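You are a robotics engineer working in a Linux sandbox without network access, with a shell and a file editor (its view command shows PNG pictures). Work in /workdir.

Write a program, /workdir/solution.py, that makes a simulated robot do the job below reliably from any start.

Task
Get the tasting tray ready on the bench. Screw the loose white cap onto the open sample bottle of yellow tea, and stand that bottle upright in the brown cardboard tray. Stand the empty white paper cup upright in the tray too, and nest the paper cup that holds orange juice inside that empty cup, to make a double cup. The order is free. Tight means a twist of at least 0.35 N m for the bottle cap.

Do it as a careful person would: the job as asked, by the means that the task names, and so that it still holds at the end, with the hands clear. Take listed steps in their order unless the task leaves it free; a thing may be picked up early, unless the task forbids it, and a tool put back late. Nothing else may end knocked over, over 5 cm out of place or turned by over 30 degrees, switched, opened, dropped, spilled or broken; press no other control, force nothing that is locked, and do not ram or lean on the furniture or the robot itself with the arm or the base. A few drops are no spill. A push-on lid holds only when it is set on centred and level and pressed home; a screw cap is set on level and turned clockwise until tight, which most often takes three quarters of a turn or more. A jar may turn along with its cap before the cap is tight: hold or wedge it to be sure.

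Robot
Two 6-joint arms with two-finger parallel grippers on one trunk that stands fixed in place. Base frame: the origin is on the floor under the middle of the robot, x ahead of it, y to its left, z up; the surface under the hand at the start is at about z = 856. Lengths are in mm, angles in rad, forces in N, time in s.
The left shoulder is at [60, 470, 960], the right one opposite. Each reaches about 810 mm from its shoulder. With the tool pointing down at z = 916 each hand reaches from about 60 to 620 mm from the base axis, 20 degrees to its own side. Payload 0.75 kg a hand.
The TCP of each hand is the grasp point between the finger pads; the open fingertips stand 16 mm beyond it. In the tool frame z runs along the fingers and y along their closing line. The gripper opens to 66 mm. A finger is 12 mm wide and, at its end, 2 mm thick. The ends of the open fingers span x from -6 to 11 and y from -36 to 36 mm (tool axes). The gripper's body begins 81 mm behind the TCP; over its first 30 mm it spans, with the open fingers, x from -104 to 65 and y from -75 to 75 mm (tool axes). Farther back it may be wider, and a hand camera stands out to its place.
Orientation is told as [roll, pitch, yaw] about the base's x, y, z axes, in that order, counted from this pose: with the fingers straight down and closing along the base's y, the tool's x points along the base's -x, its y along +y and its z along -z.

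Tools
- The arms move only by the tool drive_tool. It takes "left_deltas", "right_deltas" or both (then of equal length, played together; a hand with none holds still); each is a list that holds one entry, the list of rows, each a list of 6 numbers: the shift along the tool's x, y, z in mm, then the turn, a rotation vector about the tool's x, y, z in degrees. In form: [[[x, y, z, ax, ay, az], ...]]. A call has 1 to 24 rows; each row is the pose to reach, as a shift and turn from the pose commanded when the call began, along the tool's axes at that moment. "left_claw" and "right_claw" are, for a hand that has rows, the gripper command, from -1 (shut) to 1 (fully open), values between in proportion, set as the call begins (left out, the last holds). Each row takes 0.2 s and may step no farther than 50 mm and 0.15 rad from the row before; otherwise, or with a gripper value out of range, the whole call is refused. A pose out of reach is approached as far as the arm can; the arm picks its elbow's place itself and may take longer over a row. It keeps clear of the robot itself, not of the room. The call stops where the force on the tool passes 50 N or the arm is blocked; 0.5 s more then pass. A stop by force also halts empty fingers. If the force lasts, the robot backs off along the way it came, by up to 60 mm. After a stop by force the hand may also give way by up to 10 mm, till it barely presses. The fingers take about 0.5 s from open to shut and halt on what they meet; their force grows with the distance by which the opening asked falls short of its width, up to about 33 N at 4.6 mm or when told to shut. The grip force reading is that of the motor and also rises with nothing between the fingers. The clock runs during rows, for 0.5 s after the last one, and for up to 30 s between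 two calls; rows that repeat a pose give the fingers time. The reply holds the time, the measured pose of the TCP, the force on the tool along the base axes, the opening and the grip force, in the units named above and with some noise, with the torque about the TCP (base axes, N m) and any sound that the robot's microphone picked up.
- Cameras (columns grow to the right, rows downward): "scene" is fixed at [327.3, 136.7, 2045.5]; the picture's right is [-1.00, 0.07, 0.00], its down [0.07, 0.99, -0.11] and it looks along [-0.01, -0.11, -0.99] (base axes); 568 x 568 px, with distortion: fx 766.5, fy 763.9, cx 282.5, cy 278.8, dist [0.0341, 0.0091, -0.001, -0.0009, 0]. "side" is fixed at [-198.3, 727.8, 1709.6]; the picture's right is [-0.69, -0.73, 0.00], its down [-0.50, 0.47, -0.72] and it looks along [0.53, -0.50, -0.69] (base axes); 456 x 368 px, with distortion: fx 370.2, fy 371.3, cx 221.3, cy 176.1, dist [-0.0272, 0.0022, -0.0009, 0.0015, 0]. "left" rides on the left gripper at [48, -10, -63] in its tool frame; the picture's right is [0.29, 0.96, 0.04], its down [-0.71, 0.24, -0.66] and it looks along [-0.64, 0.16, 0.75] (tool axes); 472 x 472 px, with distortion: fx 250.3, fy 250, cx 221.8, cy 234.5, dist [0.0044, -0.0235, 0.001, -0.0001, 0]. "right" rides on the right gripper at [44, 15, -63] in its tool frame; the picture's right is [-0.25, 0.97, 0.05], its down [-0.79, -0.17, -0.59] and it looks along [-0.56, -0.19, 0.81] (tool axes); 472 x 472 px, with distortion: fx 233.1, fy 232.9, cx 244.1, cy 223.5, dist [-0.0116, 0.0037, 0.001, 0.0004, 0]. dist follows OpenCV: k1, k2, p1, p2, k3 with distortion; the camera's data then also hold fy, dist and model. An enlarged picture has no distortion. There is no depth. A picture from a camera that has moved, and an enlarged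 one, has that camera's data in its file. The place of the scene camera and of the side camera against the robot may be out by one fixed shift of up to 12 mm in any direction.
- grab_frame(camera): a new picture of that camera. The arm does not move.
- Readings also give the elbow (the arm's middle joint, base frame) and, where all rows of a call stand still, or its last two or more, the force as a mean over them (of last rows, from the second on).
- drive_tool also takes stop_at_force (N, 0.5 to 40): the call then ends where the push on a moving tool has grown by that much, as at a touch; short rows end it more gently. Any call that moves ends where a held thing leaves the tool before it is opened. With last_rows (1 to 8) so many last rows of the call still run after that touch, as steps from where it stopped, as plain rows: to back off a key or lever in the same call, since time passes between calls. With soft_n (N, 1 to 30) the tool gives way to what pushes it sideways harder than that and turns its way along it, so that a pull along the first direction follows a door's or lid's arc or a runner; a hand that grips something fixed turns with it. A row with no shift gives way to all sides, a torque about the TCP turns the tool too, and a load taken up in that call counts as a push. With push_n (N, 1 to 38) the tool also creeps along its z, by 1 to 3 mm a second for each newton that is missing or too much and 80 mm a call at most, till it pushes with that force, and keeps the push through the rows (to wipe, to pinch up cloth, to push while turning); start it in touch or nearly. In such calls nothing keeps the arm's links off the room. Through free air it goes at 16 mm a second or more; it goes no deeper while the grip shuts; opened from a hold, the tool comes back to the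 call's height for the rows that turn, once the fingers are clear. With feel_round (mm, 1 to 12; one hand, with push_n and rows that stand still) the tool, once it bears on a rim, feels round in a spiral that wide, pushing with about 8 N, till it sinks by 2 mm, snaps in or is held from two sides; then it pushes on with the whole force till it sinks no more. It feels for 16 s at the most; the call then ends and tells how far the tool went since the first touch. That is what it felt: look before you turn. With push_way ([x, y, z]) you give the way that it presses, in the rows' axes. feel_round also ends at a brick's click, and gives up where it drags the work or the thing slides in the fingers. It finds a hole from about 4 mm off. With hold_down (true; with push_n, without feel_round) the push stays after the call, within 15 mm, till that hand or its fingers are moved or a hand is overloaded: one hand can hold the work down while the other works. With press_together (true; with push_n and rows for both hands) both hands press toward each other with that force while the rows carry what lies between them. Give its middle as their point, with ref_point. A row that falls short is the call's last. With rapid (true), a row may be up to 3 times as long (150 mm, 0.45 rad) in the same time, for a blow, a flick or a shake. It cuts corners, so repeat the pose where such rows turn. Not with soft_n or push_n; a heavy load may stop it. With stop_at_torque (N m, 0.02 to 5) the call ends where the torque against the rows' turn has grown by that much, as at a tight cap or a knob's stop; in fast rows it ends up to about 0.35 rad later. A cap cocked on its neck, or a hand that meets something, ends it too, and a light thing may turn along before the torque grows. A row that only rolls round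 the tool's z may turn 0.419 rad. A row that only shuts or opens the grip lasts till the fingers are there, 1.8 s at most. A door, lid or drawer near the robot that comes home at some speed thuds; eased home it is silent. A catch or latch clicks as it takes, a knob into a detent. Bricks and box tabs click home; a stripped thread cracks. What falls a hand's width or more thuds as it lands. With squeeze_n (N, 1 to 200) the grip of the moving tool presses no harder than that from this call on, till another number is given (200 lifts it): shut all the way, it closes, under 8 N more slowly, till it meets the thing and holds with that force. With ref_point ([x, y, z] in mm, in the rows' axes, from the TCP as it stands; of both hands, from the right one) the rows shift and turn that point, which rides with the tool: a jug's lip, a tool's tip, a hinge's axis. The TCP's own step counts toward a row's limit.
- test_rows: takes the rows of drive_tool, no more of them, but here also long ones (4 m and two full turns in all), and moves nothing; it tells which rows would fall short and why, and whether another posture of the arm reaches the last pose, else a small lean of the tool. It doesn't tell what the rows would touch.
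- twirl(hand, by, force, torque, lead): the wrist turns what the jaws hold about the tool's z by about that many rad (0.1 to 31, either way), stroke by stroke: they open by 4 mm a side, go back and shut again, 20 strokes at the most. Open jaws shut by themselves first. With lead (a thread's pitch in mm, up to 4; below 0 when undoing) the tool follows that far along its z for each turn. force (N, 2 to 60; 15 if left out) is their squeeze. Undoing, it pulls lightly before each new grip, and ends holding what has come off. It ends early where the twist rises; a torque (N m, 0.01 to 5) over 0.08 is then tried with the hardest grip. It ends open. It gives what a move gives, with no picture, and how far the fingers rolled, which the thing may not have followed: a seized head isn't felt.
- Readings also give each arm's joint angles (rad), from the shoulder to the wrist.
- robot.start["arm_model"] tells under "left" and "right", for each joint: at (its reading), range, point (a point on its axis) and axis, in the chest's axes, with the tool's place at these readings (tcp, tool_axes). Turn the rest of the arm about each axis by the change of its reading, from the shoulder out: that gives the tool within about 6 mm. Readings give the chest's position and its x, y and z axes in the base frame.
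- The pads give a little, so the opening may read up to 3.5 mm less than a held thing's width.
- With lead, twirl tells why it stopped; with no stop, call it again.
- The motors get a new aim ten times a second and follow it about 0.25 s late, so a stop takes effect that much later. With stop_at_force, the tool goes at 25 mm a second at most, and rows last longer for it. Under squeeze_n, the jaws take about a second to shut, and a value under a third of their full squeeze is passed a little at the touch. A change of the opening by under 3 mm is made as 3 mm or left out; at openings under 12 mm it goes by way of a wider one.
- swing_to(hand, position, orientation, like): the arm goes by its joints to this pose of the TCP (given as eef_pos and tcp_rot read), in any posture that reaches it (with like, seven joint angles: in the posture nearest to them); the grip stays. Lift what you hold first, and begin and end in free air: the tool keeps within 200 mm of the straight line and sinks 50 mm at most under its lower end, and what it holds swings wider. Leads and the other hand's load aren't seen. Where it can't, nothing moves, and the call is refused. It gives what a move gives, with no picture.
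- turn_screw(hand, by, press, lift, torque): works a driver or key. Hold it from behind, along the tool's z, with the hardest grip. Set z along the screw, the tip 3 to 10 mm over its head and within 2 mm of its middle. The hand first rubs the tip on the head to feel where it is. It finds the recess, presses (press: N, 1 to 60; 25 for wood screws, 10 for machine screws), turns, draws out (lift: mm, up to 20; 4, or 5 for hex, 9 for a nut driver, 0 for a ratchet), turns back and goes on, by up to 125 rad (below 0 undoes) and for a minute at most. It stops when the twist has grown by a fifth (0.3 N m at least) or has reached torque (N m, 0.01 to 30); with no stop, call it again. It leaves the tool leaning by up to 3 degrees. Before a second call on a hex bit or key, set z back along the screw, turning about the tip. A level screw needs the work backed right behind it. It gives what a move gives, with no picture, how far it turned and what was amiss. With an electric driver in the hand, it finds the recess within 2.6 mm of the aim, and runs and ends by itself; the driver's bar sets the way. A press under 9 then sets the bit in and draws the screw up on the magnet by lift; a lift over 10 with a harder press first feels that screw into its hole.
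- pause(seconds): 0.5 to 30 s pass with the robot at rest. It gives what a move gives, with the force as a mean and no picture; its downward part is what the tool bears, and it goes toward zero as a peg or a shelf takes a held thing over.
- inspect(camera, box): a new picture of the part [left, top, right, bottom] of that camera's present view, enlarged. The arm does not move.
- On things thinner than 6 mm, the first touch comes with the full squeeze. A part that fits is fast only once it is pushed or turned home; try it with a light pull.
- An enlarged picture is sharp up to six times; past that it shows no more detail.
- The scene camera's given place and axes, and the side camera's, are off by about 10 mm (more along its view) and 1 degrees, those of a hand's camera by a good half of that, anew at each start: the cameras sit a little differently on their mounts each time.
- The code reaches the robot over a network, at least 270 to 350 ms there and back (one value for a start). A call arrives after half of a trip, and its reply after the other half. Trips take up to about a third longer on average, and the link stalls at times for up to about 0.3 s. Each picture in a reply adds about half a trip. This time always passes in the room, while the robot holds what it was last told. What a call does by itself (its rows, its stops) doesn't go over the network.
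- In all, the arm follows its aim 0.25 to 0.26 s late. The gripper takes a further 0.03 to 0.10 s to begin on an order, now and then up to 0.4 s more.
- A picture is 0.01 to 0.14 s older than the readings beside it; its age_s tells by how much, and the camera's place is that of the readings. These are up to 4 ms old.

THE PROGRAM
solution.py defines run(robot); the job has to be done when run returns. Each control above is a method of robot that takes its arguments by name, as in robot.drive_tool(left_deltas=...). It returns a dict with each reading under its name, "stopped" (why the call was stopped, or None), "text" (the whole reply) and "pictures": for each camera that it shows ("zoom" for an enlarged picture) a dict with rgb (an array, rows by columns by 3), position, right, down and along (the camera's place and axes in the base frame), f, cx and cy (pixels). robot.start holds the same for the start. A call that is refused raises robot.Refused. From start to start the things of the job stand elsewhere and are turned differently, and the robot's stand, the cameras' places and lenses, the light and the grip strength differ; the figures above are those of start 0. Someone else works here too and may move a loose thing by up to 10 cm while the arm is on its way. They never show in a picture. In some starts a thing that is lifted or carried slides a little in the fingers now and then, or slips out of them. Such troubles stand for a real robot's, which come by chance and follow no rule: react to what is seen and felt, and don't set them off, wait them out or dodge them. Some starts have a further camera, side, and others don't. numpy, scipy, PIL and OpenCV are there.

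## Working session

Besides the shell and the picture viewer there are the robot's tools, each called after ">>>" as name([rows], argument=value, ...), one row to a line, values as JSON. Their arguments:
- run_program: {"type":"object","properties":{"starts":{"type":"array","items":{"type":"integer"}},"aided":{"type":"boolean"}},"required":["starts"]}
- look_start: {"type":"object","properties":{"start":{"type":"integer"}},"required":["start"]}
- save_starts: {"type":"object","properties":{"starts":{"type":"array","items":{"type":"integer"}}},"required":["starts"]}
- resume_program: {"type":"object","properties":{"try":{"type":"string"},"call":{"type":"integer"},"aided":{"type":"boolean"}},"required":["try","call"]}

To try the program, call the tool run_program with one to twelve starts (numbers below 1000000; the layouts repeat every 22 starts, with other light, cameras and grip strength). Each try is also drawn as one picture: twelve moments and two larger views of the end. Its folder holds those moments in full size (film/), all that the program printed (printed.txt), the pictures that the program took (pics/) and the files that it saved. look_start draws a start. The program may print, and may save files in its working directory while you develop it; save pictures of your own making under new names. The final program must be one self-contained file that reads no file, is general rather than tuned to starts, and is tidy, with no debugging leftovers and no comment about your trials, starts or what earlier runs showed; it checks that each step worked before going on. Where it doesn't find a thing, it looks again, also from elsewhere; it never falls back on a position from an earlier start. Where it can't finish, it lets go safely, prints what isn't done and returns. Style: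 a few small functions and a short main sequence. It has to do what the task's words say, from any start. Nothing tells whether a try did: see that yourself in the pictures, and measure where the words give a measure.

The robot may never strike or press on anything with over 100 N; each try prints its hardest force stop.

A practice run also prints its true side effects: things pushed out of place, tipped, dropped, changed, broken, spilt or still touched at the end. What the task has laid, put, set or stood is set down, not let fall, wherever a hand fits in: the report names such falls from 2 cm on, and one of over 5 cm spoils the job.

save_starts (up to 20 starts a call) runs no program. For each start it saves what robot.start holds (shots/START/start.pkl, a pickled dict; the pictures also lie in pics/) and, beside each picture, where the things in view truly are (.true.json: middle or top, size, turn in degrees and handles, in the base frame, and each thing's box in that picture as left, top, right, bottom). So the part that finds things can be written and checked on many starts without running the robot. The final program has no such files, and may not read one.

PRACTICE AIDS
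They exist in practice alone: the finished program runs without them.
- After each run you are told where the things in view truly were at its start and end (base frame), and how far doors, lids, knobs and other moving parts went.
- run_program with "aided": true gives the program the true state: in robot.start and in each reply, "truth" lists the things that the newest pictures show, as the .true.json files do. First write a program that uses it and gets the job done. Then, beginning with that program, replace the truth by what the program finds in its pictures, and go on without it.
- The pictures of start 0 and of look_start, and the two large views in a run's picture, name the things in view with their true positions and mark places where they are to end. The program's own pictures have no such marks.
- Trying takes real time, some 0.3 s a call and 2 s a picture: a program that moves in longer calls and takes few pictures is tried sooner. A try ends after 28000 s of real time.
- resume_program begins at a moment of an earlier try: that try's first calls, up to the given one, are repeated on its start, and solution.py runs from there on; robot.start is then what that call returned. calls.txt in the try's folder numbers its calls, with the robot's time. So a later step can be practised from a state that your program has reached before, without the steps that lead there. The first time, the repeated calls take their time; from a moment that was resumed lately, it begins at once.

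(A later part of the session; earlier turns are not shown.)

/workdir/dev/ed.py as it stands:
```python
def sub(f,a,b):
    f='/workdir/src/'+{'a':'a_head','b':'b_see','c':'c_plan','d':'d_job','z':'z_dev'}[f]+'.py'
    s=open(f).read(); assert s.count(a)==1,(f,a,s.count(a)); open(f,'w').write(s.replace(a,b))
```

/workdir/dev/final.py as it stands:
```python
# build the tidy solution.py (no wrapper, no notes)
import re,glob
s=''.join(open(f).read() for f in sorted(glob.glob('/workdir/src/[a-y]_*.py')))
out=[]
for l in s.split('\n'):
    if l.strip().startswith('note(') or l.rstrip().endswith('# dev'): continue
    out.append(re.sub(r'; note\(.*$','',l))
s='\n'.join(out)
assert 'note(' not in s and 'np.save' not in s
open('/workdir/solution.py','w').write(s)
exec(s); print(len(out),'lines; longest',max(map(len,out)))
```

>>> resume_program(try="074_start184", call=191)

```text
start 184: the program ran to its end; ended at 370 s after 5 calls; force stops 0; side effects: cup broken; picture: runs/082_start184/film.png
truly, at the start (base frame, mm): tea sample bottle middle [509.0, 213.0, 931.0], turned -177.0 degrees; delivery tray top [442.0, -56.0, 862.0], turned 11.0 degrees; paper tasting cup middle [329.0, -224.0, 891.0], turned 103.0 degrees; paper tasting cup middle [444.0, -273.0, 891.0], turned -55.0 degrees; bottle cap middle [616.0, 675.0, 1055.0], turned -76.0 degrees; bottle cap middle [595.0, 575.0, 1050.0], turned -101.0 degrees; peach tea bottle middle [616.0, 675.0, 959.0], turned -76.0 degrees; orange juice bottle middle [595.0, 575.0, 957.0], turned -101.0 degrees; cardboard delivery tray middle [442.0, -56.0, 885.0], turned 11.0 degrees; delivery card middle [532.0, -195.0, 858.0], turned -86.0 degrees; bottle cap middle [325.0, 171.0, 866.0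], turned -103.0 degrees; tag drawer middle [366.0, 461.0, 731.0], slid to 0.0 (shut 0.0, open 330.0)
truly, at the end (base frame, mm): tea sample bottle middle [382.0, -43.0, 935.0], turned 173.0 degrees; delivery tray top [442.0, -56.0, 862.0], turned 11.0 degrees; paper tasting cup middle [330.0, -224.0, 891.0], turned 103.0 degrees; paper tasting cup middle [444.0, -273.0, 891.0], turned -55.0 degrees; cardboard delivery tray middle [442.0, -56.0, 885.0], turned 11.0 degrees; bottle cap middle [382.0, -43.0, 1003.0], turned -34.0 degrees; delivery card middle [532.0, -195.0, 858.0], turned -86.0 degrees; stationery drawer middle [361.0, 68.0, 731.0], slid to 0.0 (shut 0.0, open 330.0); kitchen scale tare button middle [685.0, -239.0, 877.0], slid to -0.0 (shut 0.0, open 2.0); sponge middle [586.0, -494.0, 874.0]; bottle cap middle [595.0, 575.0, 1050.0], turned -101.0 degrees; tag drawer middle [366.0, 461.0, 731.0], slid to 0.0 (shut 0.0, open 330.0); oolong tea bottle middle [634.0, 475.0, 959.0], turned -91.0 degrees; kitchen scale middle [720.0, -143.0, 867.0], turned -52.0 degrees; orange juice bottle middle [595.0, 575.0, 957.0], turned -101.0 degrees
truly, parts that move: tag drawer slides from 0 (shut) to 330 (open) mm: 0 at the start, 0 to 0 on the way, 0 at the end; stationery drawer slides from 0 (shut) to 330 (open) mm: 0 at the start, 0 to 0 on the way, 0 at the end; kitchen scale tare button slides from 0 (shut) to 2 (open) mm: -0 at the start, -0 to -0 on the way, -0 at the end
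37.8 8.5 []
35.0 8.2 ['heard: crack']
33.8 8.5 []
33.2 7.8 []
```

```bash
cd /workdir && cat > solution.py <<'E'
def run(robot):
    S = [[0] * 6]
    for w in (0, 43, 0, 43, 42, 42, 44, 44):
        out = []; t0 = robot.pause(seconds=.5)['time']
        for i in range(4):
            r = robot.drive_tool(right_deltas=[S * (4 if i == 0 else 1)], **(dict(right_claw=w / 33 - 1, squeeze_n=5.5) if i == 0 else {}))
            out.append((round(r['time'] - t0, 1), r['right_grip_width'], r['right_grip_force'], *[l for l in r['text'].split('\n') if not l.startswith(('time', 'left', 'right', 'chest'))]))
        print(w, out)
        robot.drive_tool(right_deltas=[S * 4], right_claw=1)
E
```

```text
(no output)
```

>>> resume_program(try="074_start184", call=191)

```text
start 184: the program ran to its end; ended at 439 s after 48 calls; force stops 0; side effects: cup broken; picture: runs/083_start184/film.png
truly, at the start (base frame, mm): tea sample bottle middle [509.0, 213.0, 931.0], turned -177.0 degrees; delivery tray top [442.0, -56.0, 862.0], turned 11.0 degrees; paper tasting cup middle [329.0, -224.0, 891.0], turned 103.0 degrees; paper tasting cup middle [444.0, -273.0, 891.0], turned -55.0 degrees; bottle cap middle [616.0, 675.0, 1055.0], turned -76.0 degrees; bottle cap middle [595.0, 575.0, 1050.0], turned -101.0 degrees; peach tea bottle middle [616.0, 675.0, 959.0], turned -76.0 degrees; orange juice bottle middle [595.0, 575.0, 957.0], turned -101.0 degrees; cardboard delivery tray middle [442.0, -56.0, 885.0], turned 11.0 degrees; delivery card middle [532.0, -195.0, 858.0], turned -86.0 degrees; bottle cap middle [325.0, 171.0, 866.0], turned -103.0 degrees; tag drawer middle [366.0, 461.0, 731.0], slid to 0.0 (shut 0.0, open 330.0)
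truly, at the end (base frame, mm): tea sample bottle middle [382.0, -43.0, 935.0], turned 173.0 degrees; delivery tray top [442.0, -56.0, 862.0], turned 11.0 degrees; paper tasting cup middle [331.0, -222.0, 891.0], turned 98.0 degrees; paper tasting cup middle [444.0, -273.0, 891.0], turned -55.0 degrees; cardboard delivery tray middle [442.0, -56.0, 885.0], turned 11.0 degrees; bottle cap middle [382.0, -43.0, 1003.0], turned -34.0 degrees; delivery card middle [532.0, -195.0, 858.0], turned -86.0 degrees; stationery drawer middle [361.0, 68.0, 731.0], slid to 0.0 (shut 0.0, open 330.0); kitchen scale tare button middle [685.0, -239.0, 877.0], slid to -0.0 (shut 0.0, open 2.0); sponge middle [586.0, -494.0, 874.0]; bottle cap middle [595.0, 575.0, 1050.0], turned -101.0 degrees; tag drawer middle [366.0, 461.0, 731.0], slid to 0.0 (shut 0.0, open 330.0); kitchen scale middle [720.0, -143.0, 867.0], turned -52.0 degrees; oolong tea bottle middle [634.0, 475.0, 959.0], turned -91.0 degrees; orange juice bottle middle [595.0, 575.0, 957.0], turned -101.0 degrees
truly, parts that move: tag drawer slides from 0 (shut) to 330 (open) mm: 0 at the start, 0 to 0 on the way, 0 at the end; stationery drawer slides from 0 (shut) to 330 (open) mm: 0 at the start, 0 to 0 on the way, 0 at the end; kitchen scale tare button slides from 0 (shut) to 2 (open) mm: -0 at the start, -0 to -0 on the way, -0 at the end
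0 [(3.1, 46.2, 3.1), (4.2, 43.4, 1.8), (5.3, 41.2, 3.8), (6.3, 41.2, 3.4)]
43 [(3.2, 46.2, 3.6), (5.2, 43.7, 1.9, 'stopped in row 1 (right hand): the held thing left the tool; the commanded pose is now the measured one'), (6.3, 43.1, 0.9), (7.4, 43.1, 0.7)]
0 [(3.3, 43.7, 3.1), (4.6, 40.3, 4.3), (5.6, 38.8, 3.2), (6.7, 38.8, 3.4)]
43 [(3.5, 43.1, 0.1, 'heard: crack', 'stopped in row 4 (right hand): the held thing left the tool; the commanded pose is now the measured one'), (4.6, 43.4, 1.0), (5.7, 43.1, 1.0), (6.9, 43.4, 0.9)]
42 [(3.2, 44.0, 5.6), (4.2, 42.2, 0.0, 'stopped in row 1 (right hand): the held thing left the tool; the commanded pose is now the measured one'), (5.2, 42.2, 1.5), (6.1, 42.2, 0.8, 'stopped in row 1 (right hand): the held thing left the tool; the commanded pose is now the measured one')]
42 [(3.4, 42.5, 1.5), (4.5, 46.5, 3.3, 'stopped in row 1 (right hand): the held thing left the tool; the commanded pose is now the measured one'), (6.2, 42.5, 0.1, 'stopped in row 1 (right hand): the held thing left the tool; the commanded pose is now the measured one'), (7.3, 41.2, 1.1)]
44 [(3.5, 44.3, 0.0, 'stopped in row 4 (right hand): the held thing left the tool; the commanded pose is now the measured one'), (4.4, 43.4, 1.5, 'stopped in row 1 (right hand): the held thing left the tool; the commanded pose is now the measured one'), (5.5, 44.0, 0.4), (6.6, 44.0, 0.7)]
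44 [(3.9, 44.6, 1.0, 'stopped in row 4 (right hand): the held thing left the tool; the commanded pose is now the measured one'), (5.6, 44.0, 0.2), (6.7, 44.0, 0.4), (7.7, 44.0, 0.5)]
```

```bash
cd /workdir && cat > dev/e71.py <<'E'
STEPS = (5.5,)
def run(robot):
    S = [[0] * 6]
    for n in range(40):
        out = []; crack = False
        for sq in STEPS + (None, None):
            r = robot.drive_tool(right_deltas=[S * 4], **(dict(right_claw=-1, squeeze_n=sq) if sq else {}))
            out.append(f"{r['right_grip_width']}/{r['right_grip_force']}" + '!' * ('crack' in r['text']) + 'L' * ('left the' in r['text']))
        r = robot.drive_tool(right_deltas=[S * 4], right_claw=1)
        out.append('!' * ('crack' in r['text']))
        if n < 6 or n % 6 == 0 or '!' in ''.join(out): print(n, *out)
        if '!' in ''.join(out): return
        robot.pause(seconds=5)
    print('no crack')
E
cp dev/e71.py solution.py
```

```text
(no output)
```

>>> resume_program(try="074_start184", call=191)

```text
start 184: the program ran to its end; ended at 930 s after 200 calls; force stops 0; side effects: none; picture: runs/084_start184/film.png
truly, at the start (base frame, mm): tea sample bottle middle [509.0, 213.0, 931.0], turned -177.0 degrees; delivery tray top [442.0, -56.0, 862.0], turned 11.0 degrees; paper tasting cup middle [329.0, -224.0, 891.0], turned 103.0 degrees; paper tasting cup middle [444.0, -273.0, 891.0], turned -55.0 degrees; bottle cap middle [616.0, 675.0, 1055.0], turned -76.0 degrees; bottle cap middle [595.0, 575.0, 1050.0], turned -101.0 degrees; peach tea bottle middle [616.0, 675.0, 959.0], turned -76.0 degrees; orange juice bottle middle [595.0, 575.0, 957.0], turned -101.0 degrees; cardboard delivery tray middle [442.0, -56.0, 885.0], turned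 11.0 degrees; delivery card middle [532.0, -195.0, 858.0], turned -86.0 degrees; bottle cap middle [325.0, 171.0, 866.0], turned -103.0 degrees; tag drawer middle [366.0, 461.0, 731.0], slid to 0.0 (shut 0.0, open 330.0)
truly, at the end (base frame, mm): tea sample bottle middle [382.0, -43.0, 935.0], turned 173.0 degrees; delivery tray top [442.0, -56.0, 862.0], turned 11.0 degrees; paper tasting cup middle [335.0, -218.0, 891.0], turned 105.0 degrees; paper tasting cup middle [444.0, -273.0, 891.0], turned -55.0 degrees; cardboard delivery tray middle [442.0, -56.0, 885.0], turned 11.0 degrees; bottle cap middle [382.0, -43.0, 1003.0], turned -34.0 degrees; delivery card middle [532.0, -195.0, 858.0], turned -86.0 degrees; stationery drawer middle [361.0, 68.0, 731.0], slid to 0.0 (shut 0.0, open 330.0); kitchen scale tare button middle [685.0, -239.0, 877.0], slid to -0.0 (shut 0.0, open 2.0); sponge middle [586.0, -494.0, 874.0]; tag drawer middle [366.0, 461.0, 731.0], slid to 0.0 (shut 0.0, open 330.0); bottle cap middle [595.0, 575.0, 1050.0], turned -101.0 degrees; oolong tea bottle middle [634.0, 475.0, 959.0], turned -91.0 degrees; kitchen scale middle [720.0, -143.0, 867.0], turned -52.0 degrees; orange juice bottle middle [595.0, 575.0, 957.0], turned -101.0 degrees
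truly, parts that move: tag drawer slides from 0 (shut) to 330 (open) mm: 0 at the start, 0 to 0 on the way, 0 at the end; stationery drawer slides from 0 (shut) to 330 (open) mm: 0 at the start, 0 to 0 on the way, 0 at the end; kitchen scale tare button slides from 0 (shut) to 2 (open) mm: -0 at the start, -0 to -0 on the way, -0 at the end
0 45.9/2.9 41.5/5.0 41.2/3.2 
1 46.2/3.1 41.5/3.9 41.2/3.5 
2 47.1/5.3 42.5/5.5 40.6/4.1 
3 46.5/4.2 42.2/2.7 41.2/2.8 
4 45.0/3.4 41.2/2.7 40.3/3.8 
5 46.8/5.4 41.9/6.2 40.3/4.0 
6 46.5/2.9 41.9/4.3 40.6/4.2 
12 47.1/2.3 42.5/2.3 40.6/3.7 
18 47.1/5.2 42.5/3.0 41.5/3.7 
24 46.2/3.3 41.9/5.3 41.2/3.2 
30 46.2/3.3 42.2/5.9 41.2/3.7 
36 47.4/5.4 42.2/4.8 41.9/3.0 
no crack
```

```bash
cd /workdir && cat > dev/e72.py <<'E'
import numpy as np
def run(robot):
    S = [[0] * 6]
    for n in range(30):
        out = []
        def go(rows, **kw):
            r = robot.drive_tool(right_deltas=[S * rows], **kw)
            out.append(f"{r['right_grip_width']}/{r['right_grip_force']}" + '!' * ('crack' in r['text']) + 'L' * ('left the' in r['text']))
            return r
        go(4, right_claw=-1, squeeze_n=5.5); r = go(12)
        claw = r['right_grip_width'] / 33 - 1
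        for wider in np.linspace(claw, 1, int((1 - claw) / 0.095) + 1)[1:]:
            if 'crack' in robot.pause(seconds=3)['text']: out.append('p!')
            go(1, right_claw=float(wider))
        if n < 4 or n % 8 == 0 or '!' in ''.join(out): print(n, *out)
        if '!' in ''.join(out): return
    print('no crack')
E
cp dev/e72.py solution.py
```

```text
(no output)
```

>>> resume_program(try="074_start184", call=191)

```text
start 184: the program ran to its end; ended at 748 s after 142 calls; force stops 0; side effects: cup broken; picture: runs/085_start184/film.png
truly, at the start (base frame, mm): tea sample bottle middle [509.0, 213.0, 931.0], turned -177.0 degrees; delivery tray top [442.0, -56.0, 862.0], turned 11.0 degrees; paper tasting cup middle [329.0, -224.0, 891.0], turned 103.0 degrees; paper tasting cup middle [444.0, -273.0, 891.0], turned -55.0 degrees; bottle cap middle [616.0, 675.0, 1055.0], turned -76.0 degrees; bottle cap middle [595.0, 575.0, 1050.0], turned -101.0 degrees; peach tea bottle middle [616.0, 675.0, 959.0], turned -76.0 degrees; orange juice bottle middle [595.0, 575.0, 957.0], turned -101.0 degrees; cardboard delivery tray middle [442.0, -56.0, 885.0], turned 11.0 degrees; delivery card middle [532.0, -195.0, 858.0], turned -86.0 degrees; bottle cap middle [325.0, 171.0, 866.0], turned -103.0 degrees; tag drawer middle [366.0, 461.0, 731.0], slid to 0.0 (shut 0.0, open 330.0)
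truly, at the end (base frame, mm): tea sample bottle middle [382.0, -43.0, 935.0], turned 173.0 degrees; delivery tray top [442.0, -56.0, 862.0], turned 11.0 degrees; paper tasting cup middle [330.0, -221.0, 891.0], turned 98.0 degrees; paper tasting cup middle [444.0, -273.0, 891.0], turned -55.0 degrees; cardboard delivery tray middle [442.0, -56.0, 885.0], turned 11.0 degrees; bottle cap middle [382.0, -43.0, 1003.0], turned -34.0 degrees; delivery card middle [532.0, -195.0, 858.0], turned -86.0 degrees; stationery drawer middle [361.0, 68.0, 731.0], slid to 0.0 (shut 0.0, open 330.0); kitchen scale tare button middle [685.0, -239.0, 877.0], slid to -0.0 (shut 0.0, open 2.0); sponge middle [586.0, -494.0, 874.0]; tag drawer middle [366.0, 461.0, 731.0], slid to 0.0 (shut 0.0, open 330.0); bottle cap middle [595.0, 575.0, 1050.0], turned -101.0 degrees; oolong tea bottle middle [634.0, 475.0, 959.0], turned -91.0 degrees; kitchen scale middle [720.0, -143.0, 867.0], turned -52.0 degrees; orange juice bottle middle [595.0, 575.0, 957.0], turned -101.0 degrees
truly, parts that move: tag drawer slides from 0 (shut) to 330 (open) mm: 0 at the start, 0 to 0 on the way, 0 at the end; stationery drawer slides from 0 (shut) to 330 (open) mm: 0 at the start, 0 to 0 on the way, 0 at the end; kitchen scale tare button slides from 0 (shut) to 2 (open) mm: -0 at the start, -0 to -0 on the way, -0 at the end
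0 45.9/2.9 41.2/3.2 45.0/1.1 47.4/1.5 51.8/0.9 55.8/0.1 58.9/0.1 62.9/0.0 65.7/0.2
1 45.6/3.9 40.3/3.1 43.7/1.3 46.8/0.3 50.2/1.2 53.3/0.5 56.4/0.1 59.5/0.1 62.3/0.0 66.0/0.2
2 47.1/1.8 40.0/3.6 43.4/0.8 46.8/1.8 49.9/1.4 53.0/1.0 56.1/0.0 59.2/0.0 63.2/0.1 66.0/0.0
3 44.3/3.1 39.7/3.7 43.4/2.1 46.5/1.0 49.3/0.6 52.7/0.6 56.7/0.1 59.5/0.0 62.6/0.1 65.7/0.0
7 43.7/3.9 38.8/3.8 43.1/4.7 p! 45.3/0.6 49.3/0.1 52.4/0.1 55.2/0.1 59.2/0.0 62.3/0.1 66.0/0.1
```

```bash
cd /workdir && sed -e "s|claw = r\['right_grip_width'\] / 33 - 1|claw = max(r['right_grip_width'], 46) / 33 - 1|" -e 's/range(30)/range(60)/' dev/e72.py > solution.py && grep -n "claw = " solution.py
```

```text
11:        claw = max(r['right_grip_width'], 46) / 33 - 1
```

>>> resume_program(try="074_start184", call=191)

```text
start 184: the program ran to its end; ended at 2704 s after 840 calls; force stops 0; side effects: none; picture: runs/086_start184/film.png
truly, at the start (base frame, mm): tea sample bottle middle [509.0, 213.0, 931.0], turned -177.0 degrees; delivery tray top [442.0, -56.0, 862.0], turned 11.0 degrees; paper tasting cup middle [329.0, -224.0, 891.0], turned 103.0 degrees; paper tasting cup middle [444.0, -273.0, 891.0], turned -55.0 degrees; bottle cap middle [616.0, 675.0, 1055.0], turned -76.0 degrees; bottle cap middle [595.0, 575.0, 1050.0], turned -101.0 degrees; peach tea bottle middle [616.0, 675.0, 959.0], turned -76.0 degrees; orange juice bottle middle [595.0, 575.0, 957.0], turned -101.0 degrees; cardboard delivery tray middle [442.0, -56.0, 885.0], turned 11.0 degrees; delivery card middle [532.0, -195.0, 858.0], turned -86.0 degrees; bottle cap middle [325.0, 171.0, 866.0], turned -103.0 degrees; tag drawer middle [366.0, 461.0, 731.0], slid to 0.0 (shut 0.0, open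 330.0)
truly, at the end (base frame, mm): tea sample bottle middle [382.0, -43.0, 935.0], turned 173.0 degrees; delivery tray top [442.0, -56.0, 862.0], turned 11.0 degrees; paper tasting cup middle [330.0, -204.0, 891.0], turned 103.0 degrees; paper tasting cup middle [444.0, -273.0, 891.0], turned -55.0 degrees; bottle cap middle [382.0, -43.0, 1003.0], turned -34.0 degrees; cardboard delivery tray middle [442.0, -56.0, 885.0], turned 11.0 degrees; delivery card middle [532.0, -195.0, 858.0], turned -86.0 degrees; stationery drawer middle [361.0, 68.0, 731.0], slid to 0.0 (shut 0.0, open 330.0); kitchen scale tare button middle [685.0, -239.0, 877.0], slid to -0.0 (shut 0.0, open 2.0); tag drawer middle [366.0, 461.0, 731.0], slid to 0.0 (shut 0.0, open 330.0); bottle cap middle [595.0, 575.0, 1050.0], turned -101.0 degrees; sponge middle [586.0, -494.0, 874.0]; oolong tea bottle middle [634.0, 475.0, 959.0], turned -91.0 degrees; kitchen scale middle [720.0, -143.0, 867.0], turned -52.0 degrees; orange juice bottle middle [595.0, 575.0, 957.0], turned -101.0 degrees
truly, parts that move: tag drawer slides from 0 (shut) to 330 (open) mm: 0 at the start, 0 to 0 on the way, 0 at the end; stationery drawer slides from 0 (shut) to 330 (open) mm: 0 at the start, 0 to 0 on the way, 0 at the end; kitchen scale tare button slides from 0 (shut) to 2 (open) mm: -0 at the start, -0 to -0 on the way, -0 at the end
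0 45.9/2.9 41.2/3.2 49.6/1.1 52.7/1.1 55.8/0.1 59.8/0.1 62.6/0.0 65.7/0.2
1 46.8/4.9 40.3/3.6 49.6/1.3 53.0/1.2 55.8/0.0 59.8/0.1 62.9/0.0 65.7/0.2
2 45.9/3.1 41.2/2.9 49.3/1.6 52.7/1.4 55.5/0.1 59.5/0.0 62.6/0.1 65.4/0.0
3 46.2/3.4 41.2/2.7 49.6/1.5 52.7/1.2 55.5/0.1 59.5/0.2 62.6/0.0 65.7/0.0
8 46.2/2.3 40.3/2.9 49.6/1.3 52.7/0.4 55.8/0.1 59.8/0.0 62.6/0.1 65.7/0.0
16 46.5/4.6 41.5/3.3 49.6/0.7 52.7/0.9 55.5/0.0 59.5/0.1 62.6/0.1 65.7/0.1
24 46.5/3.6 40.9/3.5 49.0/0.6 52.4/0.5 56.4/0.0 59.2/0.0 62.3/0.1 66.0/0.1
32 46.2/1.9 41.5/2.7 49.3/0.5 52.4/0.1 56.4/0.1 59.2/0.0 62.3/0.0 66.0/0.0
40 46.5/3.3 41.5/2.2 49.3/0.4 53.3/0.9 56.1/0.0 59.2/0.0 63.2/0.0 66.0/0.1
48 46.2/4.0 41.2/3.0 49.3/0.7 52.4/1.1 56.4/0.0 59.5/0.0 62.3/0.1 66.0/0.1
56 46.8/3.7 41.9/2.9 49.3/0.6 47.4/12.5 56.4/0.0 59.2/0.1 62.3/0.1 66.0/0.2
no crack
```

```bash
cd /workdir/dev && cat ../runs/0[56]*/trace.txt 2>/dev/null | grep -o "heard: [a-z ,]*" | sort | uniq -c; python - <<'E'
from ed import sub
sub('d', '''    claw = arm["grip_width"] / 33 - 1
''', '''    claw = max(arm["grip_width"], 46) / 33 - 1  # fingers that halt on a deeply dented cup may crack it
''')
sub('a', '''        self.readings.update(reply)
''', '''        self.readings.update(reply)
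        if "crack" in reply["text"]:
            print("heard a crack: something may be damaged")
''')
E
cd .. && python dev/final.py && cp solution.py dev/final_v4.py && diff dev/final_v3.py solution.py
```

```text
      1 heard: crack
      1 heard: thud 
1007 lines; longest 120
150a151,152
>         if "crack" in reply["text"]:
>             print("heard a crack: something may be damaged")
750c752
<     claw = arm["grip_width"] / 33 - 1
---
>     claw = max(arm["grip_width"], 46) / 33 - 1  # fingers that halt on a deeply dented cup may crack it
```

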